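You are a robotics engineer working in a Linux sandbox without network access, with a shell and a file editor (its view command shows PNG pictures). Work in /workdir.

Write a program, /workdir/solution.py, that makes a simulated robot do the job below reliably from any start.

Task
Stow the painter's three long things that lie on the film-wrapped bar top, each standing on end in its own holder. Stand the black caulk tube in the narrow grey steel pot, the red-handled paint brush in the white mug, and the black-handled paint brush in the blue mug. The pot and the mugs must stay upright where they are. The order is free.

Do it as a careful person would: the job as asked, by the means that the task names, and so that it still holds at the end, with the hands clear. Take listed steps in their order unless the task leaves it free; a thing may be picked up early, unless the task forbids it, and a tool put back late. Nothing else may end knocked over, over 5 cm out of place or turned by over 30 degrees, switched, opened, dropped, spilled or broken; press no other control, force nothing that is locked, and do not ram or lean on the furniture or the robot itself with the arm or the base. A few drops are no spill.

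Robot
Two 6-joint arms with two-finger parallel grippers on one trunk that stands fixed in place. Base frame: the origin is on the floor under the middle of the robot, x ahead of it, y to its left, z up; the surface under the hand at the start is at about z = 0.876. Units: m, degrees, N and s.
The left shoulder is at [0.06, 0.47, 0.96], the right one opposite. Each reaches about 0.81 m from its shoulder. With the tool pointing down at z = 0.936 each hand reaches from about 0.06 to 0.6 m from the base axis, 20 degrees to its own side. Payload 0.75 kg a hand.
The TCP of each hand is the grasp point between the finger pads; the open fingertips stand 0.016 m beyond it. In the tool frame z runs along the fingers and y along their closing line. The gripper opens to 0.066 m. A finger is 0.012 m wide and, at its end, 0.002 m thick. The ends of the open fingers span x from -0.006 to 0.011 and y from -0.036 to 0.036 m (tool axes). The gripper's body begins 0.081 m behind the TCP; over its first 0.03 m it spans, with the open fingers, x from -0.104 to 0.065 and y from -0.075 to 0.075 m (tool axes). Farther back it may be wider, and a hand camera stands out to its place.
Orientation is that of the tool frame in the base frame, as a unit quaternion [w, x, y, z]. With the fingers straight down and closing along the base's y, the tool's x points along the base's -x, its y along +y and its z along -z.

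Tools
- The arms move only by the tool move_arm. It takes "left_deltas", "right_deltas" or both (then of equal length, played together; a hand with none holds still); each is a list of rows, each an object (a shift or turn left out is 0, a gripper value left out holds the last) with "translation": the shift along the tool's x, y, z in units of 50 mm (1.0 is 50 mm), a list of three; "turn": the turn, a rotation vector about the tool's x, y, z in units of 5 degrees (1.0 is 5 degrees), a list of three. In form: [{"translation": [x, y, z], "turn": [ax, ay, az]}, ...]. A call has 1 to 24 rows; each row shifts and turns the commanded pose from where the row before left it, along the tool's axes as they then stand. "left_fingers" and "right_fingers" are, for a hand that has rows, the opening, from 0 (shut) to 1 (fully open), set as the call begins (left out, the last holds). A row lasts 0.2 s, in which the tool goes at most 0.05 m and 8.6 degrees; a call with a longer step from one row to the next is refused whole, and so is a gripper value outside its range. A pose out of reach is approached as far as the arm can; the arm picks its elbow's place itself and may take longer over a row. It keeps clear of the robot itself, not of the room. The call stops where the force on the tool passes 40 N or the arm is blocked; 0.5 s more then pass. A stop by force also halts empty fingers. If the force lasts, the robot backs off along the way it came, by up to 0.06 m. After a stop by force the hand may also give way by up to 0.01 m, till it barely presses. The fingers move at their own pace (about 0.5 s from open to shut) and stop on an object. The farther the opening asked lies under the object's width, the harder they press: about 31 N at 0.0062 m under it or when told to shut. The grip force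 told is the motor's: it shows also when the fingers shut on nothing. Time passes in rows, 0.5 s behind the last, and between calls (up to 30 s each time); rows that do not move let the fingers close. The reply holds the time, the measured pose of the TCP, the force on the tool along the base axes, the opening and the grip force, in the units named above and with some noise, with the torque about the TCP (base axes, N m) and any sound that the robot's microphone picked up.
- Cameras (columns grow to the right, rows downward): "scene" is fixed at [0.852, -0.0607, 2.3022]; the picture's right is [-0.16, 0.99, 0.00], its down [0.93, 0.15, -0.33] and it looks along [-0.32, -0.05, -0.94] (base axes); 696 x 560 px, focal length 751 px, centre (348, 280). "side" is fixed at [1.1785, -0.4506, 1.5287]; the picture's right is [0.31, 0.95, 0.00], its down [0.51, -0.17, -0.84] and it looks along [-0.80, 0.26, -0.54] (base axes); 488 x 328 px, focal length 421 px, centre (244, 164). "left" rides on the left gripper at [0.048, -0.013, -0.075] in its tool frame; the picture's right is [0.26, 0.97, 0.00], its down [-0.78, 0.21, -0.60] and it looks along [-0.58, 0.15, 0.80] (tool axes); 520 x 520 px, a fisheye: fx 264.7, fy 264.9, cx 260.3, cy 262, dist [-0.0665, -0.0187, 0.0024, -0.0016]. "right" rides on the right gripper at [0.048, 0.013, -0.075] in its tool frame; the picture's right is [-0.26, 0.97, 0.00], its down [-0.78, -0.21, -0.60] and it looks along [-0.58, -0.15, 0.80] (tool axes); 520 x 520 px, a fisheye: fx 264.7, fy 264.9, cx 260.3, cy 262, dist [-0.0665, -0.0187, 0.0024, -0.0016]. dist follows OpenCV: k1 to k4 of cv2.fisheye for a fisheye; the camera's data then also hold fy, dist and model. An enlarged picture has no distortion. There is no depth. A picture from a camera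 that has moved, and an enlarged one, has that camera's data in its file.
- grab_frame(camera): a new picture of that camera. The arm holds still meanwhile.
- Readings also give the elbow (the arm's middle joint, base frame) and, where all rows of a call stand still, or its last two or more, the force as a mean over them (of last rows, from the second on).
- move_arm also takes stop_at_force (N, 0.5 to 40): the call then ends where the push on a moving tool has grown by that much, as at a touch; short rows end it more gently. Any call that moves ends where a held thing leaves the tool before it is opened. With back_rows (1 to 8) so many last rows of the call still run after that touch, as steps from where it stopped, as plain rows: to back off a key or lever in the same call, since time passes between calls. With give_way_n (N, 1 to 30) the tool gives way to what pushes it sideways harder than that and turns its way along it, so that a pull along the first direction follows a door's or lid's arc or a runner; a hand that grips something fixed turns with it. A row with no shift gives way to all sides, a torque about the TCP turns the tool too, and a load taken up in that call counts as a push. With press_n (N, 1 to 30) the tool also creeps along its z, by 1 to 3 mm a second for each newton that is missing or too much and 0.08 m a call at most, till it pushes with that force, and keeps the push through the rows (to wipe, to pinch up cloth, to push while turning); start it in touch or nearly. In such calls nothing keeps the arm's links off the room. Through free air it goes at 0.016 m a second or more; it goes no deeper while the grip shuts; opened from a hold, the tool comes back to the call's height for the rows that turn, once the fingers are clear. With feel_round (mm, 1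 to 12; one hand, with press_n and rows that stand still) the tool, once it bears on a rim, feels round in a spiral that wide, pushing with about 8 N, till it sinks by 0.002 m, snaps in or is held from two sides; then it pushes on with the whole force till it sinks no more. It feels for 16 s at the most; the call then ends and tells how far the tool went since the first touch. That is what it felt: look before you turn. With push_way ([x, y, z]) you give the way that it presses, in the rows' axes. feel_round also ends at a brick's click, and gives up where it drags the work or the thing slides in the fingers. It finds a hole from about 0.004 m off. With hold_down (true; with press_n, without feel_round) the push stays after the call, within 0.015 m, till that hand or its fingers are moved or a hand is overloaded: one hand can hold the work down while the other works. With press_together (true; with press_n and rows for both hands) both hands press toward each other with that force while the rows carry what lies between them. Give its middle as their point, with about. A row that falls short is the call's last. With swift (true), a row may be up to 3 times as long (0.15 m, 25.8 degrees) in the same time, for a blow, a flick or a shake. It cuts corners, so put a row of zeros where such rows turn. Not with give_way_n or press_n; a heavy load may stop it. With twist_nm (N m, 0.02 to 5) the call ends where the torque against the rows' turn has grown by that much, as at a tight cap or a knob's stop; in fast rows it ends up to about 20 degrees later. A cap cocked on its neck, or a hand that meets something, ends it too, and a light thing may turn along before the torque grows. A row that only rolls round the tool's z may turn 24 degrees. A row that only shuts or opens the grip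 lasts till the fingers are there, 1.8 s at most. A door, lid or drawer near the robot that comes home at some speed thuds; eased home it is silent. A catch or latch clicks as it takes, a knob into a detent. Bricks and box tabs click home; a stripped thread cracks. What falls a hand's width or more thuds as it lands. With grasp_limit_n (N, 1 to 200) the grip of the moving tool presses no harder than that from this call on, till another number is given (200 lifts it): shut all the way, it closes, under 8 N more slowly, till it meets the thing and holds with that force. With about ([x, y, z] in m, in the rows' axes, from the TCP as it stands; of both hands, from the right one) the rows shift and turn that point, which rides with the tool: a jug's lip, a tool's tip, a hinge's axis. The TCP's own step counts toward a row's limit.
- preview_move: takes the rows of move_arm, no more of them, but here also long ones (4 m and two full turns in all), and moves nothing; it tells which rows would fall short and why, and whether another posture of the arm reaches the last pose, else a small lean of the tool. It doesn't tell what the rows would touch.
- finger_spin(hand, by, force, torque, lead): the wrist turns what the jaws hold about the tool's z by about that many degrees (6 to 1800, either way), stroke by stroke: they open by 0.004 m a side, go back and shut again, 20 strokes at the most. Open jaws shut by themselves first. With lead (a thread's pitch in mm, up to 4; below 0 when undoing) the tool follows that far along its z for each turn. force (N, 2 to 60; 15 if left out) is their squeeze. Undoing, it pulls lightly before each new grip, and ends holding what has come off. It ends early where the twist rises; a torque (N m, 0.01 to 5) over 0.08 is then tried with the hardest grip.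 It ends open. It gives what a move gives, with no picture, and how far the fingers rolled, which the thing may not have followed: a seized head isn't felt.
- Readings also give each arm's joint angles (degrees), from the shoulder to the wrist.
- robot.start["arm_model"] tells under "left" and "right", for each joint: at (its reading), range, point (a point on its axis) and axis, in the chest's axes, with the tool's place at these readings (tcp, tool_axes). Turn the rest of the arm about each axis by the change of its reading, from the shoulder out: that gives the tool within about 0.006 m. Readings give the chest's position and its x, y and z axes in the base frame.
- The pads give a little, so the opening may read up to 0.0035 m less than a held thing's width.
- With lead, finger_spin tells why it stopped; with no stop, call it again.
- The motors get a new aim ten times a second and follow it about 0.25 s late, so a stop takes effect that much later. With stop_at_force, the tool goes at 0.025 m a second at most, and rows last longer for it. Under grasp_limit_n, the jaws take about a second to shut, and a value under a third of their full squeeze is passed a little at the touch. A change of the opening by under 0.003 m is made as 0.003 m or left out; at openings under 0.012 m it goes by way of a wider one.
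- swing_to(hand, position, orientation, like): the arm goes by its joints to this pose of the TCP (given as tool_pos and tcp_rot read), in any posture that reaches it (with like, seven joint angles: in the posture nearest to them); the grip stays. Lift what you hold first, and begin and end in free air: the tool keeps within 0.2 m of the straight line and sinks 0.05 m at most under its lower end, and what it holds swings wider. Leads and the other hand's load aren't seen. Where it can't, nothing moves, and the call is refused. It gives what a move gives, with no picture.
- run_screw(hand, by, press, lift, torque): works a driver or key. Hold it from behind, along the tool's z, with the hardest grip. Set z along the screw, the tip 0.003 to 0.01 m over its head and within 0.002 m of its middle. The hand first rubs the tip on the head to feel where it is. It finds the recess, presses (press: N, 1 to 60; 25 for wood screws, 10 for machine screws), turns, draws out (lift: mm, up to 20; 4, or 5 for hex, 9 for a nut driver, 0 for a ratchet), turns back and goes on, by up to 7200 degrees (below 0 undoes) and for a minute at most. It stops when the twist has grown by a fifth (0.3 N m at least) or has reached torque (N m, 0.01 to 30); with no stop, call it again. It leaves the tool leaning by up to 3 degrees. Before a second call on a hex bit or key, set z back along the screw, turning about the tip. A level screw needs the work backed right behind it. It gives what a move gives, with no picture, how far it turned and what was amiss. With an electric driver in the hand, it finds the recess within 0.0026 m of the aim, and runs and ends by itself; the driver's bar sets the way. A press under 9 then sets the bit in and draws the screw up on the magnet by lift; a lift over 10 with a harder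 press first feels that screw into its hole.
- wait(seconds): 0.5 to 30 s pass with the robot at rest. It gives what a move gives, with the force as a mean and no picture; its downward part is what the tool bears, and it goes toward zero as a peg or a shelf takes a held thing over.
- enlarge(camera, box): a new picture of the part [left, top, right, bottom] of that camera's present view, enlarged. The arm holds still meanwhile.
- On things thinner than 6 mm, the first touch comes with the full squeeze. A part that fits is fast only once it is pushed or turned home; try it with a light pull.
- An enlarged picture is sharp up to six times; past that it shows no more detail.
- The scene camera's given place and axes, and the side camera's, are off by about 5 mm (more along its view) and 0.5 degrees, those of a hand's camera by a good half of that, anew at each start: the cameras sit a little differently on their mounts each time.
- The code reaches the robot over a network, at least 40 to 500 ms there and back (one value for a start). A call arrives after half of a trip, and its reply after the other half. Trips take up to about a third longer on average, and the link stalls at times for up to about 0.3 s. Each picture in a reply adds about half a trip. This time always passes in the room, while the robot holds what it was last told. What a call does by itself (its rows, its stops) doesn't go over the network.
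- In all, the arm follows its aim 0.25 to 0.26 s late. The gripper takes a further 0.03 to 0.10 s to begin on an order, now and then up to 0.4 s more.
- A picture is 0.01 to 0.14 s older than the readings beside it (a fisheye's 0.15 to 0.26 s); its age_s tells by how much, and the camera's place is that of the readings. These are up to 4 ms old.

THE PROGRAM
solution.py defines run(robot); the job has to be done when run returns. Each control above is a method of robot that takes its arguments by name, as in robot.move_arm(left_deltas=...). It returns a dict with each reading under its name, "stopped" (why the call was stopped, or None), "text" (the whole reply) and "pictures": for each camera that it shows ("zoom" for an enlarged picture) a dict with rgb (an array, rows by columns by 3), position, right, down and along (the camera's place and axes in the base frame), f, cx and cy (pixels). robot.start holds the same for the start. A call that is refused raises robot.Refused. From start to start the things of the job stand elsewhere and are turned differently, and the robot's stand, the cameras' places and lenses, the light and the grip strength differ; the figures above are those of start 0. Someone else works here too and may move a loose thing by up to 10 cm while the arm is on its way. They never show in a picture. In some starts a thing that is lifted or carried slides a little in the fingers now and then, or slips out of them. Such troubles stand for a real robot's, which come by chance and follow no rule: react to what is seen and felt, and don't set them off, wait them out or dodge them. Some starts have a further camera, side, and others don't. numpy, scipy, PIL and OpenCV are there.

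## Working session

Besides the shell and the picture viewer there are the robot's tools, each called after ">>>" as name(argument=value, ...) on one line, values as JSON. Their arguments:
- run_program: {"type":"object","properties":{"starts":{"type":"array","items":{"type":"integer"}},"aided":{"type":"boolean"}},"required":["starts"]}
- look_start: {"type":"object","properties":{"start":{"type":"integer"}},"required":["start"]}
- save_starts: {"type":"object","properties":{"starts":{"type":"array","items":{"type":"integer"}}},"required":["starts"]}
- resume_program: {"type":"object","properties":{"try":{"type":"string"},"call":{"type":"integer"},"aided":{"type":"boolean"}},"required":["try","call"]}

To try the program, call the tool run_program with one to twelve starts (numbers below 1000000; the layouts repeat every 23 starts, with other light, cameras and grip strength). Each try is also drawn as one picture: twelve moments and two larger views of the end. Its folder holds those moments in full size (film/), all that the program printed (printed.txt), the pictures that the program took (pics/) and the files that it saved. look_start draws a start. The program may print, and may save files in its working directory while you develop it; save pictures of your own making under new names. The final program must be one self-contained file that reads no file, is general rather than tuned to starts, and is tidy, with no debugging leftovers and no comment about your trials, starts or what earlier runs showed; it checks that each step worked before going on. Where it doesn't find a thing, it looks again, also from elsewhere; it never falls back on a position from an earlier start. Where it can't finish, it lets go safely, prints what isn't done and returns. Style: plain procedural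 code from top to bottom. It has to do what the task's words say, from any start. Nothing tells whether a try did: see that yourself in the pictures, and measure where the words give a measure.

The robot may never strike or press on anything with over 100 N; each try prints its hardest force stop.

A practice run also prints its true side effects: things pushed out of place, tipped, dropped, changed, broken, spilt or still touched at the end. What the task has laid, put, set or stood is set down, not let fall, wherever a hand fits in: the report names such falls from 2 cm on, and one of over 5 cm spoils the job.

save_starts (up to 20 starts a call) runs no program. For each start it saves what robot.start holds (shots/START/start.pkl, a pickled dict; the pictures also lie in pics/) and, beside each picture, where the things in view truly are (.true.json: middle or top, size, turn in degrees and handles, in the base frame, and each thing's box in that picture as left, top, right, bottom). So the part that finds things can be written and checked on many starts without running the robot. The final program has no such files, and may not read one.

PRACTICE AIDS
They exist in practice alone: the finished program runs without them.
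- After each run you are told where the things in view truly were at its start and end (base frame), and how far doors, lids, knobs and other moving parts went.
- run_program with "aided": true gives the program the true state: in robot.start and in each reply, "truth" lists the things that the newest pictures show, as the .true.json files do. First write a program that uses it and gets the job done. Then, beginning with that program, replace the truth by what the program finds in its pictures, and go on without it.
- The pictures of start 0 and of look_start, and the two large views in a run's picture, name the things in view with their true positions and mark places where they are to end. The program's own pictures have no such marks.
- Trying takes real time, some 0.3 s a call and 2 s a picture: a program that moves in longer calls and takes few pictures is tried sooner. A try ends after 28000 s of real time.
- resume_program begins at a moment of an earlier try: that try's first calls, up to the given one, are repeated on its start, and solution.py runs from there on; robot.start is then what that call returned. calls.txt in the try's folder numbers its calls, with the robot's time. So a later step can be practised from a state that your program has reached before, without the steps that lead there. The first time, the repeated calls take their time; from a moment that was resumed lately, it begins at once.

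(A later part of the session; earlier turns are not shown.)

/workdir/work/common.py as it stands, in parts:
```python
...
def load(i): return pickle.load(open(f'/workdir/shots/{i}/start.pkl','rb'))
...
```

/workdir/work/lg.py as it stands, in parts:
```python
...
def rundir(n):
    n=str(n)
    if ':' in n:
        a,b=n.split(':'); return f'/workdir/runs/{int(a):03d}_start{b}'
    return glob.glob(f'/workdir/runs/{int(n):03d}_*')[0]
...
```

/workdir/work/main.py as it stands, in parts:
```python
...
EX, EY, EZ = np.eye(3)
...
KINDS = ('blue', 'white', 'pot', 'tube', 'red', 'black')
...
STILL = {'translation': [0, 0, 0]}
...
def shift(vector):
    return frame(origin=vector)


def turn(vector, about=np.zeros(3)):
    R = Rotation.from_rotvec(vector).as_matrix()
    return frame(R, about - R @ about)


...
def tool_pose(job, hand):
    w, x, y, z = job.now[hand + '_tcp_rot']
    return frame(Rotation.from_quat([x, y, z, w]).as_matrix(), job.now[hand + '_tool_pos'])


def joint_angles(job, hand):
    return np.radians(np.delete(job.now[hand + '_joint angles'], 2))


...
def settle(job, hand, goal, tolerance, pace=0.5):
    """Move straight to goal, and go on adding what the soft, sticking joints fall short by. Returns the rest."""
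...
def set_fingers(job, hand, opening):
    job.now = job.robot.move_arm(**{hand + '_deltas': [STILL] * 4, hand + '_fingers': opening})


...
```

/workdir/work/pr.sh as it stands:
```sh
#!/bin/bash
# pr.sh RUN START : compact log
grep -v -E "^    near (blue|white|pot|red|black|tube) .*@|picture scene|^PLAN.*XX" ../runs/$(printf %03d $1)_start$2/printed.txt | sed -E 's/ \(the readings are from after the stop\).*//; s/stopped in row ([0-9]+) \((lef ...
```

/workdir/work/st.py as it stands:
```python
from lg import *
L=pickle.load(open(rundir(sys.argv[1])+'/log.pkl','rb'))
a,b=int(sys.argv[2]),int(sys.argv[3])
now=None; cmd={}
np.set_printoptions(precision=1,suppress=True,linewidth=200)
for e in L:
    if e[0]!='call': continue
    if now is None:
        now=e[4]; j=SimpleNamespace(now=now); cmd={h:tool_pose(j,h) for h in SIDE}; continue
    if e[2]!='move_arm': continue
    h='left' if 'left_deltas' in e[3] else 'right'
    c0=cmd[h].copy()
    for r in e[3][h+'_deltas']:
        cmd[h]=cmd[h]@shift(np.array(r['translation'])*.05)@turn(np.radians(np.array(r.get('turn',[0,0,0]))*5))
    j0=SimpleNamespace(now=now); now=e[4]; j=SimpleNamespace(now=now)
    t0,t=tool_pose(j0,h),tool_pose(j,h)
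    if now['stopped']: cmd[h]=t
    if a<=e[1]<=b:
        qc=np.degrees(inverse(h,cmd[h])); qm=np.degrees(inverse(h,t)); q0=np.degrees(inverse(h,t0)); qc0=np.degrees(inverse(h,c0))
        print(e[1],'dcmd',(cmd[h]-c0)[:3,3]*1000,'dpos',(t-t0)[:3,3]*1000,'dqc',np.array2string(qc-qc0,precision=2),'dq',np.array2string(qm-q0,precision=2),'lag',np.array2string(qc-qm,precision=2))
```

```bash
cd /workdir/work; python3 - <<'E'
import json,glob,collections,numpy as np
D=collections.defaultdict(list)
for s in range(23):
    f=glob.glob(f'../shots/{s}/pics/*scene.true.json')
    if not f: f=glob.glob(f'../shots/{s}/**/*scene*true.json',recursive=True)
    t=json.load(open(f[0]))
    t=t['things'] if isinstance(t,dict) and 'things' in t else t
    for x in t:
        if s==0: print(x)
        if 'foot_top_z' in x: D[x['name']].append(x['foot_top_z']+[x['centre'][2]])
for k,v in D.items(): print(k,len(v),np.min(v,0),np.max(v,0))
E
./pr.sh 12 4 | grep -v "^    near .* ax\[.*1\.\]" | head -120
```

```text
{'name': 'latex caulk tube', 'centre': [0.49, -0.341, 0.903], 'size': [0.048, 0.046, 0.28], 'yaw': 90.0, 'tilt': 93, 'foot_top_z': [0.873, 0.934], 'box': [167, 305, 310, 345]}
{'name': 'stick pot', 'top': [0.508, -0.557, 0.88], 'size': [0.04, 0.04], 'yaw': 69.0}
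{'name': 'sash brush', 'centre': [0.441, 0.05, 0.895], 'size': [0.222, 0.038, 0.016], 'yaw': -180.0, 'tilt': 0, 'foot_top_z': [0.886, 0.903], 'box': [429, 276, 456, 388]}
{'name': 'mug', 'top': [0.388, 0.3, 0.883], 'size': [0.051, 0.051], 'yaw': -117.0}
{'name': 'paint brush', 'centre': [0.439, -0.03, 0.895], 'size': [0.222, 0.038, 0.016], 'yaw': -180.0, 'tilt': 0, 'foot_top_z': [0.886, 0.903], 'box': [387, 269, 416, 375]}
{'name': 'mug', 'top': [0.6, -0.04, 0.892], 'size': [0.051, 0.051], 'yaw': 0.0}
{'name': 'mug', 'centre': [0.38, 0.284, 0.923], 'size': [0.116, 0.078, 0.095], 'yaw': -117.0, 'tilt': 0, 'foot_top_z': [0.876, 0.971], 'handles': [[0.356, 0.236, 0.931]], 'box': [541, 293, 604, 345]}
{'name': 'mug', 'centre': [0.617, -0.04, 0.933], 'size': [0.116, 0.078, 0.095], 'yaw': 0.0, 'tilt': 2, 'foot_top_z': [0.883, 0.982], 'handles': [[0.67, -0.04, 0.942]], 'box': [361, 373, 407, 441]}
latex caulk tube 23 [0.873 0.934 0.903] [0.873 0.934 0.903]
sash brush 23 [0.875 0.897 0.886] [0.886 0.904 0.895]
paint brush 23 [0.886 0.903 0.895] [0.887 0.904 0.895]
mug 45 [0.876 0.971 0.923] [0.883 0.982 0.933]
stirrer pot 13 [0.876 0.976 0.926] [0.876 0.976 0.926]
    bar blue 0.80 [602.,170.,975.] ax[-0.021,-0.01,1.]
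    bar white 0.75 [494.,413.,975.] ax[-0.005,-0.011,1.]
    bar pot 0.67 [544.,-231.,977.] ax[0.007,0.002,1.]
    bar tube 0.64 [493.,-125.,903.] ax[-0.011,-0.999,-0.053]
    bar red 0.88 [407.,258.,892.] ax[-0.999,-0.015,0.042]
    bar black 0.63 [404.,179.,892.] ax[-1.,0.005,0.028]
    broom 0.72 [641.,343.,969.] ax[0.649,-0.164,-0.743]
PLAN tube cost 1.36 right tilt 15
    near red 0.88 [407.,258.,892.] ax[-0.999,-0.017,0.045]
    near black 0.63 [404.,179.,891.] ax[-0.999,-0.005,0.042]
  #6 picture right
    near tube 0.49 [490.,-140.,896.] ax[0.03,-0.999,-0.039]
  #10 picture right
    near tube 0.58 [491.,-138.,899.] ax[0.02,-1.,-0.015]
  #14 picture right
    near tube 0.53 [490.,-136.,901.] ax[0.016,-1.,-0.002]
    offset [-2.9,-11.4,0.]
    CREEP short -2.0
  #19 t37 right rows 4 {'right_fingers': 0} pos [490.2,-135.8,897.] F [6.,5.,9.] w 0.0433  
  #22 picture right
    held tube 0.31 tcp in thing [-5.4,0.3,130.8] tilt 13.6 side 0.4 foot [479.4,4.9,965.8] ax [0.004,-1.,-0.025]
    near red 0.88 [404.,246.,892.] ax[-0.999,-0.017,0.045]
    near black 0.63 [401.,168.,891.] ax[-0.999,-0.001,0.037]
  #26 t48 right rows 20 {} pos [475.6,-164.8,1071.5] F [2.,3.,2.] w 0.0000 stopped in row 11 (right hand): the held thing left the tool; the commanded pose is now the mea
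Setback: the caulk tube slipped out of the fingers.
  #27 t50 right rows 4 {'right_fingers': 1} pos [475.6,-164.8,1071.5] F [2.,1.,1.] w 0.0655  
    near red 0.88 [404.,246.,892.] ax[-0.999,-0.018,0.047]
    near black 0.63 [401.,168.,891.] ax[-0.999,-0.005,0.042]
    bar tube 0.64 [454.,-273.,903.] ax[-0.249,-0.968,0.007]
PLAN tube cost 1.93 right tilt 5
    near red 0.88 [404.,246.,893.] ax[-0.999,-0.017,0.046]
    near black 0.62 [401.,168.,891.] ax[-0.999,-0.,0.035]
  #33 picture right
    near tube 0.60 [452.,-275.,899.] ax[-0.236,-0.97,0.06]
  #36 picture right
    near tube 0.51 [454.,-273.,899.] ax[-0.237,-0.97,0.055]
  #38 picture right
    near tube 0.44 [456.,-272.,899.] ax[-0.234,-0.971,0.052]
    offset [-1.,-10.4,0.]
    CREEP short -0.7
  #43 t78 right rows 4 {'right_fingers': 0} pos [456.3,-272.2,895.9] F [-9.,-3.,2.] w 0.0437  
  #46 picture right
    held tube 0.33 tcp in thing [-3.500e+00,1.000e-01,1.321e+02] tilt 6.7 side 0.1 foot [476.6,-133.4,954.7] ax [-0.232,-0.972,0.032]
    near red 0.88 [406.,247.,893.] ax[-0.999,-0.018,0.047]
    near black 0.62 [403.,169.,891.] ax[-0.999,-0.004,0.041]
  #52 picture right
    held tube 0.45 tcp in thing [-3.300e+00,1.000e-01,1.318e+02] tilt 7.4 side -0.1 foot [488.6,-265.2,1022.8] ax [-0.007,0.009,1.]
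    near red 0.88 [406.,247.,893.] ax[-0.999,-0.018,0.048]
    near black 0.62 [403.,169.,891.] ax[-0.999,-0.,0.035]
    SIGHT 0.73 holder [554.,-246.,981.] ax[-0.012,0.015,1.] foot in holder [-64.7,-19.4,142.2] ax [0.005,-0.006,1.]
    CREEP short 2.4
  #60 picture right
    SIGHT 0.61 holder [551.,-243.,981.] ax[-0.012,0.015,1.] foot in holder [3.5,-4.6,132.4] ax [-0.001,0.003,1.]
    unmoved True n 19 median 0.56 mm
    CREEP short -2.6
  #68 picture right
    SIGHT 0.58 holder [551.,-243.,981.] ax[-0.012,0.015,1.] foot in holder [-0.7,0.3,109.4] ax [0.006,0.004,1.]
    unmoved False n 16 median 1.27 mm
    CREEP short -1.0
Setback: the caulk tube did not go into the steel pot.
    near red 0.88 [406.,247.,893.] ax[-0.999,-0.018,0.047]
    near black 0.63 [403.,169.,891.] ax[-0.999,-0.005,0.04]
  #79 picture right
    held tube 0.46 tcp in thing [-3.1,-0.2,131.7] tilt 7.3 side -0.1 foot [485.3,-255.2,1022.2] ax [-0.004,-0.004,1.]
    near red 0.88 [406.,246.,893.] ax[-0.999,-0.02,0.049]
    near black 0.63 [403.,169.,891.] ax[-0.999,-0.002,0.037]
    SIGHT 0.69 holder [551.,-246.,980.] ax[-0.017,0.009,1.] foot in holder [-65.,-9.7,142.8] ax [0.012,-0.013,1.]
    CREEP short -3.9
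  #87 picture right
    SIGHT 0.64 holder [549.,-242.,980.] ax[-0.017,0.009,1.] foot in holder [3.9,-3.7,126.2] ax [0.002,0.005,1.]
    unmoved True n 24 median 0.14 mm
    CREEP short 0.4
  #95 picture right
    SIGHT 0.59 holder [549.,-242.,980.] ax[-0.017,0.009,1.] foot in holder [-1.000e+00,-1.000e-01,1.124e+02] ax [-0.,-0.,1.]
    unmoved True n 20 median 0.31 mm
    CREEP short -2.7
  #104 picture right
    SIGHT 0.47 holder [548.,-241.,980.] ax[-0.017,0.009,1.] foot in holder [0.9,-1.7,82.3] ax [-0.004,-0.,1.]
    unmoved True n 21 median 0.19 mm
    CREEP short 2.2
  #110 picture right
    SIGHT 0.34 holder [547.,-241.,980.] ax[-0.017,0.009,1.] foot in holder [-0.9,-0.1,52.2] ax [0.005,-0.002,1.]
    unmoved True n 22 median 0.21 mm
    CREEP short 9.5
  #120 t172 right rows 4 {'right_fingers': 1} pos [549.3,-244.4,998.2] F [-1.,1.,4.] w 0.0660  
  #122 picture right
    STAND tube True holder 0.23 thing 0.59 foot [1.8,2.2,9.5] ax [0.,0.01,1.]
    bar tube 0.20 [722.,94.,903.] ax[-0.041,-0.997,0.063]
    near red 0.88 [406.,246.,894.] ax[-0.999,-0.02,0.049]
    near black 0.63 [403.,169.,891.] ax[-0.999,-0.004,0.039]
PLAN black cost 0.80 left tilt 15
  #127 picture left
    near black 0.58 [406.,156.,893.] ax[-1.,-0.003,-0.017]
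  #130 picture left
    near black 0.53 [402.,157.,891.] ax[-1.,0.002,-0.026]
  #132 picture left
    near black 0.45 [400.,158.,892.] ax[-0.999,0.005,-0.037]
    offset [-3.3,-21.8,0.]
  #139 t205 left rows 3 {} pos [398.7,156.3,909.2] F [3.,-4.,5.] w 0.0653 STOP r3 41 N
Setback: the left arm was stopped: STOP r3 41 N
  #140 t207 left rows 4 {'left_fingers': 1} pos [398.7,156.5,909.2] F [4.,-3.,6.] w 0.0654  
    bar tube 0.21 [720.,78.,903.] ax[-0.018,-1.,0.008]
    near red 0.88 [403.,235.,893.] ax[-0.999,-0.015,0.043]
    near black 0.63 [400.,158.,890.] ax[-0.999,-0.,0.033]
PLAN black cost 0.80 left tilt 15
  #147 picture left
    near black 0.56 [406.,155.,891.] ax[-1.,-0.006,-0.027]
  #150 picture left
    near black 0.52 [402.,157.,892.] ax[-1.,0.,-0.023]
  #152 picture left
    near black 0.46 [401.,158.,892.] ax[-0.999,0.007,-0.041]
    offset [-3.2,-22.1,0.]
  #159 t239 left rows 3 {} pos [398.7,156.1,909.3] F [3.,-4.,6.] w 0.0648 STOP r3 40 N
Setback: the left arm was stopped: STOP r3 40 N
  #160 t240 left rows 4 {'left_fingers': 1} pos [398.6,156.3,909.3] F [2.,-2.,5.] w 0.0653  
    bar tube 0.21 [720.,78.,903.] ax[-0.018,-1.,0.008]
    near red 0.88 [404.,235.,893.] ax[-0.999,-0.02,0.05]
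    near black 0.63 [401.,158.,890.] ax[-0.999,-0.004,0.04]
PLAN red cost 0.58 left tilt 15
    near red 0.73 [404.,235.,894.] ax[-0.998,-0.016,0.053]
```

```bash
cd /workdir/work; python3 lg.py 12:4 3 640 127 130 132; python3 - <<'E'
from lg import *
import cv2
a=cv2.imread('a.png')
b=cv2.imread('../shots/4/pics/000_side.png'); c=cv2.imread('../shots/4/pics/000_scene.png')
b=cv2.resize(b,None,fx=2.2,fy=2.2,interpolation=cv2.INTER_CUBIC)
c=cv2.resize(c[220:460,420:690],None,fx=3,fy=3,interpolation=cv2.INTER_CUBIC)
H=max(b.shape[0],c.shape[0]); row=np.zeros((H,a.shape[1],3),np.uint8); row[:b.shape[0],:b.shape[1]]=b; row[:c.shape[0],b.shape[1]:b.shape[1]+c.shape[1]]=c
cv2.imwrite('a.png',np.vstack([a,row]))
E
python3 st.py 12:4 131 140
```

```text
131 dcmd [ -4.4   1.6 -27.5] dpos [ -3.5   1.4 -23.3] dqc [ 0.18  0.82  4.29 -0.38 -5.13  1.15] dq [ 0.15  0.48  4.01 -0.44 -4.85  1.27] lag [ 0.    0.37  0.41  0.16 -0.35 -0.36]
133 dcmd [-2.9  0.8 -8. ] dpos [-2.3  0.7 -7.6] dqc [ 0.16  0.26  1.19 -0.05 -1.1   0.01] dq [ 0.11  0.26  1.12 -0.04 -1.13  0.03] lag [ 0.05  0.37  0.48  0.15 -0.32 -0.39]
134 dcmd [-0.6  0.1 -8. ] dpos [-1.1  0.1 -8.4] dqc [ 0.05  0.55  0.8  -0.19 -1.22  0.32] dq [ 0.05  0.5   0.95 -0.08 -1.34  0.25] lag [ 0.05  0.42  0.33  0.04 -0.21 -0.32]
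135 dcmd [ 0.5  0.  -8. ] dpos [ 0.2 -0.3 -7.2] dqc [-0.    0.69  0.62 -0.32 -1.26  0.45] dq [ 0.01  0.61  0.56 -0.18 -1.14  0.32] lag [ 0.04  0.5   0.39 -0.1  -0.33 -0.2 ]
136 dcmd [ 0.3  0.4 -8. ] dpos [ 0.2 -0.9 -0.4] dqc [-0.01  0.66  0.68 -0.34 -1.28  0.46] dq [ 0.06 -0.11  0.32 -0.13 -0.7  -0.01] lag [-0.03  1.27  0.75 -0.32 -0.9   0.28]
137 dcmd [ 0.   1.3 -8. ] dpos [ 0.1 -0.4 -0.2] dqc [-0.07  0.81  0.37 -0.23 -0.63  0.5 ] dq [ 0.13 -0.14  0.35 -0.41 -0.58  0.07] lag [-0.24  2.22  0.77 -0.14 -0.95  0.7 ]
138 dcmd [-0.2  1.8 -8. ] dpos [ 0.  -0.1 -0.2] dqc [-0.2   0.97  0.04  0.19 -0.08  0.42] dq [ 0.01  0.03 -0.   -0.01 -0.02  0.02] lag [-0.45  3.16  0.81  0.06 -1.01  1.11]
139 dcmd [ 1.4 -5.5 29.9] dpos [0.1 0.3 0.9] dqc [ 0.36 -3.32 -0.76  0.08  0.98 -1.5 ] dq [-0.08 -0.16  0.06  0.14 -0.04 -0.39] lag [0. 0. 0. 0. 0. 0.]
140 dcmd [0. 0. 0.] dpos [0.  0.2 0. ] dqc [0. 0. 0. 0. 0. 0.] dq [-0.02 -0.03  0.04  0.   -0.02 -0.02] lag [ 0.02  0.03 -0.04 -0.    0.02  0.02]
```

View /workdir/work/a.png

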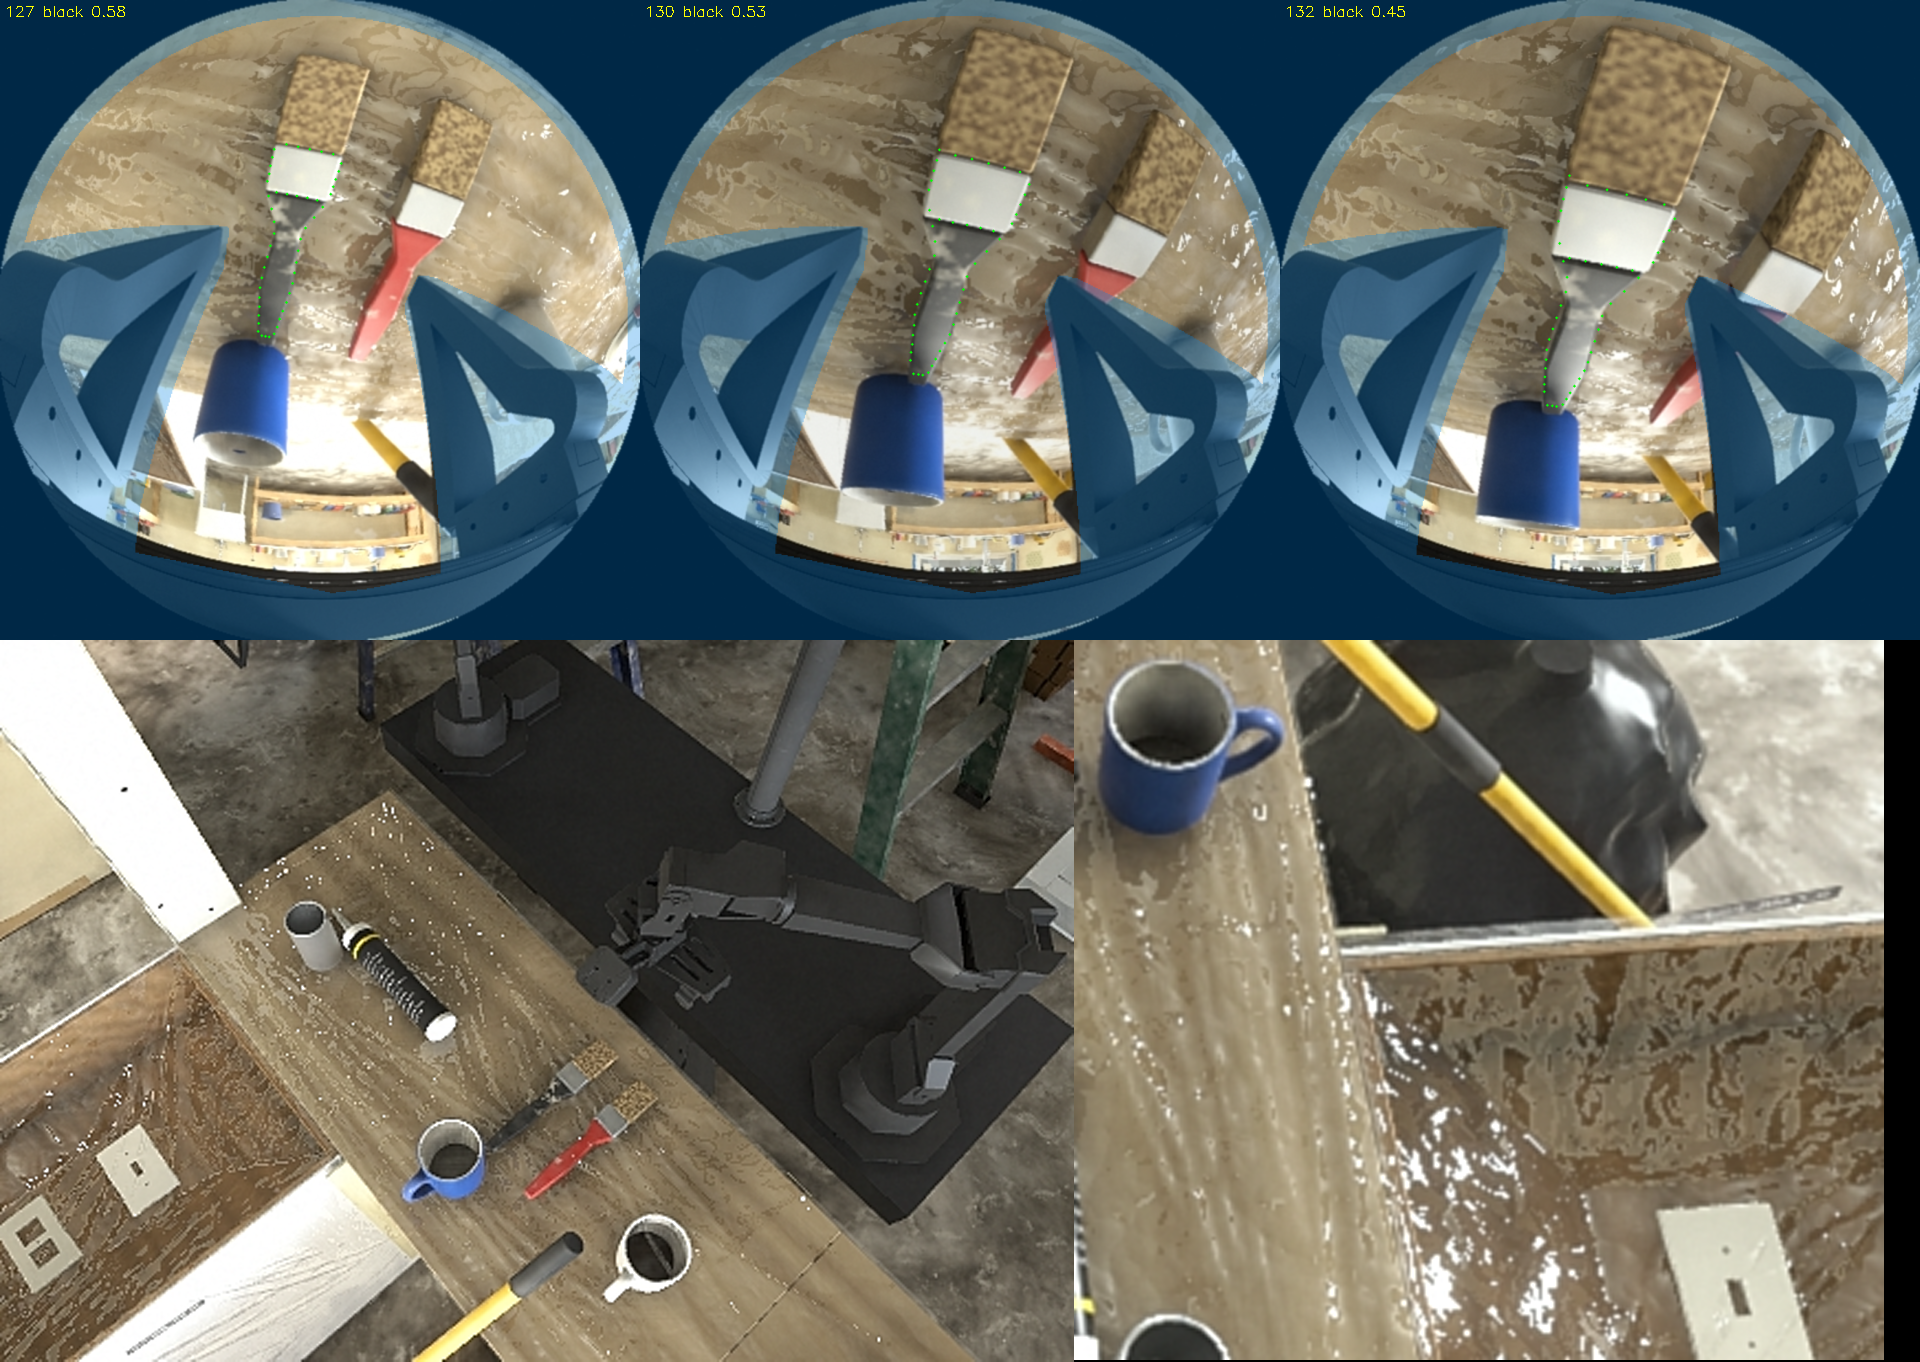

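```bash
cd /workdir/work; cat > cr.py <<'E'
from lg import *
np.set_printoptions(precision=1,suppress=True,linewidth=200)
for r in sys.argv[1:]:
    L=pickle.load(open(rundir(r)+'/log.pkl','rb'))
    now=None; seq=[]
    def flush():
        global seq
        if len(seq)>=3: print(r,seq[0][0],'z%.0f el%.0f w%.0f'%seq[-1][4],' '.join('%.0f/%.0f:%.0f'%(-s[1],-s[2],s[3]) for s in seq))
        seq=[]
    for e in L:
        if e[0]!='call': continue
        if now is None: now=e[4]; continue
        if e[2]!='move_arm': flush(); continue
        h='left' if 'left_deltas' in e[3] else 'right'
        t0=tool_pose(SimpleNamespace(now=now),h); now=e[4]; j=SimpleNamespace(now=now); t=tool_pose(j,h)
        c=t0.copy()
        for row in e[3][h+'_deltas']: c=c@shift(np.array(row['translation'])*.05)@turn(np.radians(np.array(row.get('turn',[0,0,0]))*5))
        if len(e[3][h+'_deltas'])>6 or h+'_fingers' in e[3]: flush(); continue
        seq.append((e[1],(c-t0)[2,3]*1000,(t-t0)[2,3]*1000,now[h+'_force'][2],(t[2,3]*1000,np.degrees(joint_angles(j,h)[2]),now[h+'_width']*1000)))
    flush()
E
python3 cr.py 12:4 12:10 11 | cut -c1-230 | head -120; python3 cr.py 12:1 | head -8
```

```text
12:4 7 z950 el63 w66 56/61:5 -4/6:2 -10/-7:-3
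12:4 11 z926 el66 w66 24/10:5 14/6:3 8/9:1
12:4 15 z897 el69 w66 8/6:5 8/8:6 8/8:6 7/7:6
12:4 39 z896 el95 w66 8/9:5 8/7:7 8/9:5 8/8:6
12:4 62 z1122 el66 w43 0/2:-1 5/6:-5 5/1:-3 5/5:2 5/3:2 5/6:-2
12:4 70 z1154 el61 w43 -12/-1:-10 -12/-8:-4 -12/-4:-12 -12/-8:-12 -10/-9:-13
12:4 89 z1124 el56 w43 0/-0:-3 5/1:0 5/5:0 5/2:1 5/2:2 5/4:2
12:4 97 z1094 el60 w43 5/3:2 5/7:2 5/6:1 5/3:-0 5/4:2 5/5:1 2/2:2
12:4 106 z1064 el63 w43 8/8:2 8/6:2 8/9:1 8/7:2
12:4 112 z1019 el67 w44 12/13:0 12/11:2 12/12:0 12/8:2 12/-0:10 12/0:18 12/0:24 -12/0:15
12:4 133 z909 el97 w65 8/8:7 8/8:7 8/7:10 8/0:21 8/0:29 8/0:35 8/-1:5
12:4 153 z909 el97 w65 8/8:6 8/9:2 8/7:7 8/0:20 8/0:27 8/0:32 8/-1:6
12:4 172 z909 el110 w65 0/3:5 8/5:6 8/7:6 8/4:18 8/0:28 8/0:34 8/-1:4
12:4 191 z909 el110 w65 8/9:7 8/7:7 8/3:20 8/0:29 8/0:36 8/-1:5
12:4 209 z909 el97 w65 8/9:7 8/8:7 8/2:18 8/0:24 8/0:32 8/-0:30 8/-1:6
12:4 228 z909 el97 w65 8/10:5 8/6:7 8/2:16 8/0:25 8/0:35 8/0:37 8/-1:6
12:4 247 z909 el110 w65 -0/3:5 8/4:7 8/8:8 8/5:15 8/0:25 8/0:37 8/-1:5
12:4 267 z909 el110 w65 8/9:7 8/7:7 8/3:19 8/0:29 8/0:34 8/-1:5
12:4 286 z909 el97 w65 8/8:6 8/7:8 8/4:16 8/0:19 8/0:28 8/-1:6
12:4 304 z909 el110 w65 8/8:7 8/8:6 8/5:14 8/0:26 8/1:36 8/-1:5
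12:10 8 z953 el61 w66 53/48:6 5/11:-1 -6/-0:-4 -6/-0:-1 -6/-2:-5
12:10 17 z896 el68 w66 8/8:5 8/8:6 8/8:6 8/7:6 6/5:6
12:10 39 z1152 el75 w43 -9/-2:-13 -8/-2:-16 -5/-0:-12 -5/-0:-10 -5/-0:-12 -5/-0:-14
12:10 62 z1131 el36 w43 0/21:-3 8/15:-11 -0/-1:-12 7/5:5 2/13:1
12:10 75 z1069 el54 w43 8/8:-1 8/6:-2 8/6:-5 8/7:-2 8/1:-2 8/0:-4 8/3:-6
12:10 84 z1022 el58 w43 12/10:-7 12/7:1 12/13:-1 12/11:1 12/4:5 12/-0:9 12/0:17 12/-0:22 -12/0:13
12:10 107 z904 el50 w66 8/11:2 8/11:8 8/-0:13 8/0:18 8/-0:19
12:10 128 z1102 el74 w37 16/11:1 16/11:3 16/4:4 16/12:5 12/12:4
12:10 135 z1042 el80 w37 12/11:4 12/14:4 12/10:4 12/12:5 12/12:6 4/0:7 -12/0:-1
12:10 159 z904 el106 w66 -0/4:2 -0/0:2 8/0:10 8/-0:17 8/1:22 -0/-0:16 -0/0:15 -0/-0:15 -0/-0:20 -0/-0:24 -0/-0:21 8/0:35 8/-0:-1
12:10 183 z896 el124 w66 8/8:7 8/8:7 8/8:6 8/2:24 7/-0:37 7/-0:3
12:10 200 z896 el124 w66 8/8:8 8/9:8 8/8:9 7/0:25 7/-0:2
12:10 216 z896 el124 w66 8/8:6 8/8:6 8/9:10 7/0:26 7/0:36
12:10 233 z898 el124 w66 8/7:7 8/7:8 8/8:6 8/4:14 5/0:27
12:10 249 z1145 el100 w37 1/7:0 16/19:4 7/7:-0
12:10 254 z1097 el106 w37 16/10:4 16/8:5 16/16:5 16/15:5
12:10 260 z1032 el114 w37 12/14:6 12/12:6 12/12:5 12/11:6 12/13:5 4/3:6 -12/0:-6
11 14 z898 el84 w66 8/6:5 8/7:6 8/8:6 8/9:3
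11 35 z1098 el49 w43 5/16:8 0/0:7 -0/4:3 -0/5:-2 -0/2:2 0/-1:-0
11 43 z1090 el51 w43 0/-1:3 5/4:2 5/1:1 4/1:1 3/3:2 -0/0:-7
11 51 z1055 el56 w43 8/-0:0 8/5:1 8/5:1 8/5:2 8/10:3 8/10:-3
11 59 z1013 el62 w43 12/11:2 12/10:1 12/12:3 12/10:4 10/0:12 0/0:7 10/-0:10 10/0:16 -6/-0:9
12:1 13 z899 el83 w66 8/9:5 8/8:7 8/8:6 8/8:7 5/5:6
12:1 50 z893 el98 w43 31/30:2 12/13:2 12/10:4 12/7:11 12/0:21 12/-0:2
12:1 57 z893 el98 w43 28/28:3 12/12:-1 12/10:3 12/7:11 12/0:26 12/-0:35 12/-0:3
12:1 65 z893 el98 w43 24/21:3 12/12:2 12/11:4 12/10:7 12/0:22 12/0:37 12/-0:1
12:1 73 z893 el98 w43 26/24:2 2/4:1 12/10:-0 12/11:2 12/6:12 12/-0:25 12/0:35 12/-0:3
12:1 82 z894 el99 w43 24/21:2 3/3:1 12/10:4 12/12:3 12/7:9 12/0:25 12/0:36 12/-0:2 -54/-40:-9 -14/-7:-13 18/2:-1 16/8:2 12/12:3 12/11:3 12/11:3 12/2:16 12/0:28 12/-0:2
12:1 101 z893 el98 w43 -12/-8:-13 21/5:0 15/12:2 12/13:3 12/12:2 12/8:8 12/0:20 12/-0:2
12:1 110 z893 el98 w43 27/26:3 12/12:2 12/12:2 12/6:10 12/0:23 12/-0:2
```

```bash
cd /workdir/work; ./pr.sh 12 10 | grep -v "^    near .* ax\[.*1\.\]" | sed -n 8,75p; python3 - <<'E'
from lg import *
L=pickle.load(open(rundir('12:10')+'/log.pkl','rb'))
for e in L:
    if e[0]=='call' and e[1] in (35,36,37,38): print(e[1],e[2],e[4].get('text','')[:900]); print([t for t in e[4].get('truth') or [] if 'caulk' in t['name']])
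E
```

```text
PLAN tube cost 0.80 right tilt 15
    near red 0.90 [400.,243.,890.] ax[-0.999,0.007,0.043]
    near black 0.73 [414.,55.,892.] ax[0.246,-0.969,0.029]
  #7 picture right
    near tube 0.63 [494.,-142.,900.] ax[0.033,-0.999,0.004]
  #13 picture right
    near tube 0.62 [494.,-137.,898.] ax[0.036,-0.999,-0.005]
  #16 picture right
    near tube 0.53 [492.,-137.,900.] ax[0.039,-0.999,0.003]
    offset [5.6,0.7,0.]
    CREEP short -1.7
  #22 t33 right rows 4 {'right_fingers': 0} pos [492.,-136.9,895.8] F [2.,2.,7.] w 0.0432  
  #25 picture right
    held tube 0.35 tcp in thing [4.1,1.,128.] tilt 25.0 side -0.7 foot [486.7,-26.4,928.3] ax [0.052,-0.983,0.176]
    near red 0.90 [405.,244.,889.] ax[-0.999,0.011,0.036]
    near black 0.74 [420.,56.,891.] ax[0.244,-0.969,0.027]
  #31 picture right
    held tube 0.53 tcp in thing [-5.,1.1,132.3] tilt 16.5 side -0.7 foot [574.,-347.5,1036.7] ax [0.086,-0.113,0.99]
Setback: the caulk tube moved in the fingers.
    near red 0.91 [405.,245.,888.] ax[-0.998,-0.001,0.067]
    near black 0.73 [420.,56.,891.] ax[0.243,-0.97,0.029]
  #36 t52 right rows 2 {} pos [593.7,-368.3,1147.] F [-2.,-1.,-2.] w 0.0431 STOP r2 41 N
Setback: the right arm was stopped: STOP r2 41 N
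    near red 0.91 [405.,245.,887.] ax[-1.,0.015,0.024]
    near black 0.73 [420.,56.,891.] ax[0.245,-0.969,0.031]
  #45 picture right
    held tube 0.48 tcp in thing [-5.1,1.1,132.2] tilt 16.8 side -0.9 foot [593.7,-364.4,1019.9] ax [0.006,0.002,1.]
    near red 0.91 [405.,245.,887.] ax[-0.998,0.,0.064]
    near black 0.73 [420.,56.,891.] ax[0.243,-0.969,0.029]
    SIGHT 0.74 holder [656.,-345.,980.] ax[0.002,0.04,0.999] foot in holder [-62.4,-21.,139.3] ax [0.004,-0.038,0.999]
    CREEP short 49.3
    CREEP short -34.2
Setback: the caulk tube did not go into the steel pot.
    near red 0.91 [404.,245.,886.] ax[-0.999,0.004,0.054]
    near black 0.73 [420.,56.,891.] ax[0.243,-0.97,0.025]
  #56 picture right
    held tube 0.48 tcp in thing [-5.,0.9,132.] tilt 16.7 side -1.0 foot [589.4,-364.,1024.8] ax [0.001,-0.003,1.]
    near red 0.91 [405.,246.,885.] ax[-0.999,0.012,0.033]
    near black 0.73 [420.,56.,891.] ax[0.243,-0.97,0.03]
    near pot 0.79 [656.,-345.,980.] ax[0.011,0.032,0.999]
    SIGHT 0.84 holder [655.,-345.,982.] ax[0.012,0.046,0.999] foot in holder [-65.9,-20.6,141.4] ax [-0.011,-0.049,0.999]
  #62 t80 right rows 3 {} pos [661.6,-340.5,1162.8] F [14.,9.,-3.] w 0.0431  ['right hand out of reach, approached as far as the arm can: row 2 (row 2: the arm is stretch
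  #66 t84 right rows 2 {} pos [661.1,-340.2,1131.2] F [9.,4.,1.] w 0.0431 STOP r2 40 N
    CREEP short -12.5
  #67 picture right
    SIGHT 0.60 holder [652.,-340.,982.] ax[0.012,0.046,0.999] foot in holder [2.9,-2.1,117.6] ax [0.012,-0.004,1.]
    unmoved True n 24 median 0.23 mm
    CREEP short -7.2
  #70 picture right
    SIGHT 0.48 holder [651.,-340.,982.] ax[0.012,0.046,0.999] foot in holder [1.5,0.4,104.8] ax [0.025,0.001,1.]
    unmoved True n 23 median 0.39 mm
    CREEP short 1.3
  #73 picture right
    SIGHT 0.58 holder [652.,-339.,982.] ax[0.012,0.046,0.999] foot in holder [-0.8,0.2,86.3] ax [0.018,0.014,1.]
    unmoved True n 24 median 0.07 mm
    CREEP short 5.1
  #82 picture right
    SIGHT 0.46 holder [655.,-338.,981.] ax[0.011,0.047,0.999] foot in holder [-2.1,-1.6,55.1] ax [-0.011,0.,1.]
    unmoved True n 24 median 0.37 mm
    CREEP short 11.1
  #93 t109 right rows 4 {'right_fingers': 1} pos [659.,-338.6,1022.5] F [3.,2.,1.] w 0.0660  ["right hand out of reach, approached as far as the arm can: row 1 (row 1: th
  #96 picture right
    STAND tube True holder 0.21 thing 0.83 foot [3.4,4.5,11.2] ax [-0.01,-0.01,1.]
    bar tube 0.41 [766.,-525.,903.] ax[0.015,-0.963,0.268]
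    near red 0.91 [404.,246.,884.] ax[-0.999,0.01,0.033]
    near black 0.73 [420.,56.,891.] ax[0.243,-0.97,0.024]
PLAN black cost 1.36 left tilt 5
    near red 0.78 [404.,245.,884.] ax[-0.998,-0.002,0.058]
35 move_arm time_s: 50.6
left_tool_pos: [0.1404, 0.1996, 1.0975]
left_tcp_rot: [0.003, 0.477, 0.879, 0.005]
left_force: [1.0, -2.0, 0.4]
left_ft_torque: [-0.07, -0.02, 0.04]
left_width: 0.066
left_grasp_force: 0.1
left_joint angles: [73.9, -14.1, 0.0, 98.1, -0.5, 96.3, 16.8]
left_elbow: [0.056, 0.485, 1.265]
right_tool_pos: [0.5923, -0.3689, 1.147]
right_tcp_rot: [0.207, 0.754, -0.284, 0.556]
right_force: [-24.3, 5.3, -8.1]
right_ft_torque: [-0.29, -0.04, -1.01]
right_width: 0.0432
right_grasp_force: 32.5
right_joint angles: [30.2, 18.2, 0.0, 75.6, -73.1, 71.0, -91.7]
right_elbow: [0.19, -0.394, 1.2261]
right joints allow a turn about the tool's z of: [260.0, -80.0]
chest position: [-0.0005, 0.0002, 0.96]
chest axes: [[1.0, 0.0, 0.0007], [0.0, 1.0, -0.0001], [-0.0007, 0.0001, 1.0]]
[{'name': 'latex caulk tube', 'centre': [0.584, -0.367, 1.147], 'size': [0.048, 0.046, 0.28], 'yaw': -41.0, 'tilt': 3, 'foot_top_z': [1.006, 1.289]}]
36 move_arm time_s: 51.7
left_tool_pos: [0.1402, 0.1995, 1.0975]
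left_tcp_rot: [0.003, 0.477, 0.879, 0.005]
left_force: [0.1, 2.3, -0.9]
left_ft_torque: [-0.14, -0.14, 0.02]
left_width: 0.066
left_grasp_force: 0.1
left_joint angles: [73.9, -14.1, 0.0, 98.1, -0.5, 96.3, 16.8]
left_elbow: [0.056, 0.485, 1.265]
right_tool_pos: [0.5937, -0.3683, 1.147]
right_tcp_rot: [0.198, 0.757, -0.284, 0.553]
right_force: [-1.6, -1.4, -2.4]
right_ft_torque: [-0.16, -0.19, 0.28]
right_width: 0.0431
right_grasp_force: 32.8
right_joint angles: [30.0, 18.0, 0.0, 75.5, -72.2, 70.1, -92.0]
right_elbow: [0.1889, -0.3951, 1.2271]
right joints allow a turn about the tool's z of: [260.0, -80.0]
chest position: [0.0001, -0.0001, 0.96]
chest axes: [[1.0, 0.0, -0.0001], [0.0, 1.0, 0.0], [0.0001, 0.0, 1.0]]
stops so far: 1, the hardest at 41 N
stopped in row 2 (right hand): the force on the tool passed its limit at 41 N (the read
[{'name': 'latex caulk tube', 'centre': [0.586, -0.366, 1.146], 'size': [0.048, 0.046, 0.28], 'yaw': -40.0, 'tilt': 4, 'foot_top_z': [1.004, 1.288]}]
37 grab_frame taken
[{'name': 'latex caulk tube', 'centre': [0.586, -0.366, 1.146], 'size': [0.048, 0.046, 0.28], 'yaw': -40.0, 'tilt': 4, 'foot_top_z': [1.004, 1.288]}]
38 move_arm time_s: 55.5
left_tool_pos: [0.1402, 0.1995, 1.0976]
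left_tcp_rot: [0.003, 0.477, 0.879, 0.005]
left_force: [0.2, 1.1, -1.5]
left_ft_torque: [-0.12, -0.08, 0.04]
left_width: 0.066
left_grasp_force: 0.1
left_joint angles: [73.9, -14.1, 0.0, 98.0, -0.5, 96.3, 16.8]
left_elbow: [0.056, 0.485, 1.265]
right_tool_pos: [0.5946, -0.3681, 1.1473]
right_tcp_rot: [0.206, 0.756, -0.273, 0.557]
right_force: [-12.8, -3.0, -10.0]
right_ft_torque: [-0.28, -0.06, -0.32]
right_width: 0.0431
right_grasp_force: 32.5
right_joint angles: [30.1, 18.1, 0.0, 75.9, -73.3, 69.9, -92.4]
right_elbow: [0.1899, -0.3951, 1.227]
right joints allow a turn about the tool's z of: [260.0, -80.0]
chest position: [0.0, -0.0001, 0.96]
chest axes: [[1.0, 0.0, 0.0], [0.0, 1.0, 0.0], [0.0, 0.0, 1.0]]
stops so far: 1, the hardest at 41 N
[{'name': 'latex caulk tube', 'centre': [0.587, -0.366, 1.147], 'size': [0.048, 0.046, 0.28], 'yaw': -39.0, 'tilt': 3, 'foot_top_z': [1.005, 1.288]}]
```

```bash
cd /workdir/work; cat > exp_com.py <<'E'

def run(robot):
    job = SimpleNamespace(robot=robot, now=robot.start, poses={}, missing=set(KINDS), ground=[], offset=np.zeros(3), held=None, grip=None, stowed=[], setbacks=0)
    h='right'
    def tr(tag):
        t=[t for t in job.now['truth'] if 'caulk' in t['name']]
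        print(tag, job.now[h+'_tool_pos'], job.now[h+'_width'], job.now[h+'_grasp_force'], t and (t[0]['centre'], t[0]['yaw'], t[0]['tilt']))
    base=tool_pose(job,h)
    for dy in (0.0,0.012,0.020,0.028):
        g=shift([0,dy,0])@base
        settle(job,h,g,0.002); tr('at %.3f'%dy)
        job.now=robot.move_arm(right_deltas=[STILL]*8,right_fingers=0,grasp_limit_n=7); tr(' shut')
        settle(job,h,shift(0.03*EZ)@g,0.004,pace=0.3); tr(' up')
        job.now=robot.wait(seconds=2); tr(' wait')
        settle(job,h,shift(0.003*EZ)@g,0.002,pace=0.2); tr(' down')
        set_fingers(job,h,1); tr(' open')
E
cat main.py exp_com.py > ../solution.py
```

```text
(no output)
```

>>> resume_program(try="012_start1", call=17, aided=true)

```text
start 1: the program crashed; ended at 72 s after 23 calls; force stops 0; side effects: caulk photo is still touched; picture: runs/013_start1/film.png
truly, at the start (base frame, m): latex caulk tube middle [0.49, -0.241, 0.903], turned 90.0 degrees; stick pot top [0.63, -0.401, 0.88], turned -83.0 degrees; sash brush middle [0.442, 0.15, 0.895], turned 180.0 degrees; mug top [0.49, 0.307, 0.883], turned 0.0 degrees; paint brush middle [0.439, 0.07, 0.895], turned -180.0 degrees; mug top [0.6, 0.06, 0.892], turned 0.0 degrees; mug middle [0.508, 0.307, 0.923], turned 0.0 degrees; mug middle [0.617, 0.06, 0.933], turned 0.0 degrees
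truly, at the end (base frame, m): latex caulk tube middle [0.494, -0.244, 0.903], turned 177.0 degrees; stick pot top [0.63, -0.401, 0.88], turned -83.0 degrees; sash brush middle [0.442, 0.15, 0.895], turned 180.0 degrees; mug top [0.49, 0.307, 0.883], turned 0.0 degrees; paint brush middle [0.439, 0.07, 0.895], turned -180.0 degrees; mug top [0.6, 0.06, 0.892], turned 0.0 degrees; stirrer pot middle [0.63, -0.401, 0.926], turned -83.0 degrees; mug middle [0.617, 0.06, 0.933], turned 0.0 degrees; mug middle [0.508, 0.307, 0.923], turned 0.0 degrees
at 0.000 [0.4919, -0.2318, 0.8991] 0.066 0.1 ([0.49, -0.241, 0.903], 90.0, 93)
 shut [0.4918, -0.2314, 0.8969] 0.0434 7.2 ([0.492, -0.241, 0.903], 156.0, 93)
 up [0.4908, -0.2314, 0.925] 0.0434 7.3 ([0.491, -0.24, 0.935], -119.0, 79)
 wait [0.4916, -0.2313, 0.9262] 0.0433 7.7 ([0.492, -0.239, 0.936], -117.0, 79)
 down [0.4913, -0.2324, 0.9002] 0.0434 6.7 ([0.492, -0.241, 0.907], 170.0, 91)
 open [0.4905, -0.2328, 0.9002] 0.066 0.0 ([0.502, -0.242, 0.903], 176.0, 93)
at 0.012 [0.4916, -0.2205, 0.8991] 0.066 0.0 ([0.503, -0.241, 0.903], 178.0, 93)
 shut [0.4925, -0.2189, 0.8992] 0.0438 6.7 ([0.493, -0.241, 0.903], 176.0, 93)
 up [0.4911, -0.2192, 0.9241] 0.0438 6.8 ([0.492, -0.241, 0.928], 177.0, 93)
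 wait [0.4918, -0.219, 0.9257] 0.0438 7.0 ([0.492, -0.241, 0.93], 177.0, 93)
 down [0.4913, -0.2198, 0.903] 0.0438 6.4 ([0.492, -0.242, 0.907], 175.0, 93)
 open [0.4912, -0.2197, 0.9029] 0.066 0.3 ([0.502, -0.243, 0.903], 178.0, 93)
at 0.020 [0.4915, -0.2133, 0.9012] 0.0659 0.3 ([0.503, -0.242, 0.903], 179.0, 93)
 shut [0.4917, -0.2113, 0.9011] 0.0443 7.3 ([0.492, -0.242, 0.903], 177.0, 93)
Traceback (most recent call last):
  File "solution.py", line 1081, in run
    settle(job,h,shift(0.03*EZ)@g,0.004,pace=0.3); tr(' up')
    ~~~~~~^^^^^^^^^^^^^^^^^^^^^^^^^^^^^^^^^^^^^^^
  File "solution.py", line 680, in settle
    move(job, hand, goal, pace)
    ~~~~^^^^^^^^^^^^^^^^^^^^^^^
  File "solution.py", line 667, in move
    return follow(job, hand, [start @ shift(t * d) @ turn(t * w) for t in np.linspace(0, 1, 80)], pace)
  File "solution.py", line 657, in follow
    raise Setback('the %s arm was stopped: %s' % (hand, job.now['stopped']))
<run_path>.Setback: the right arm was stopped: stopped in row 3 (right hand): the held thing left the tool; the commanded pose is now the measured one
```

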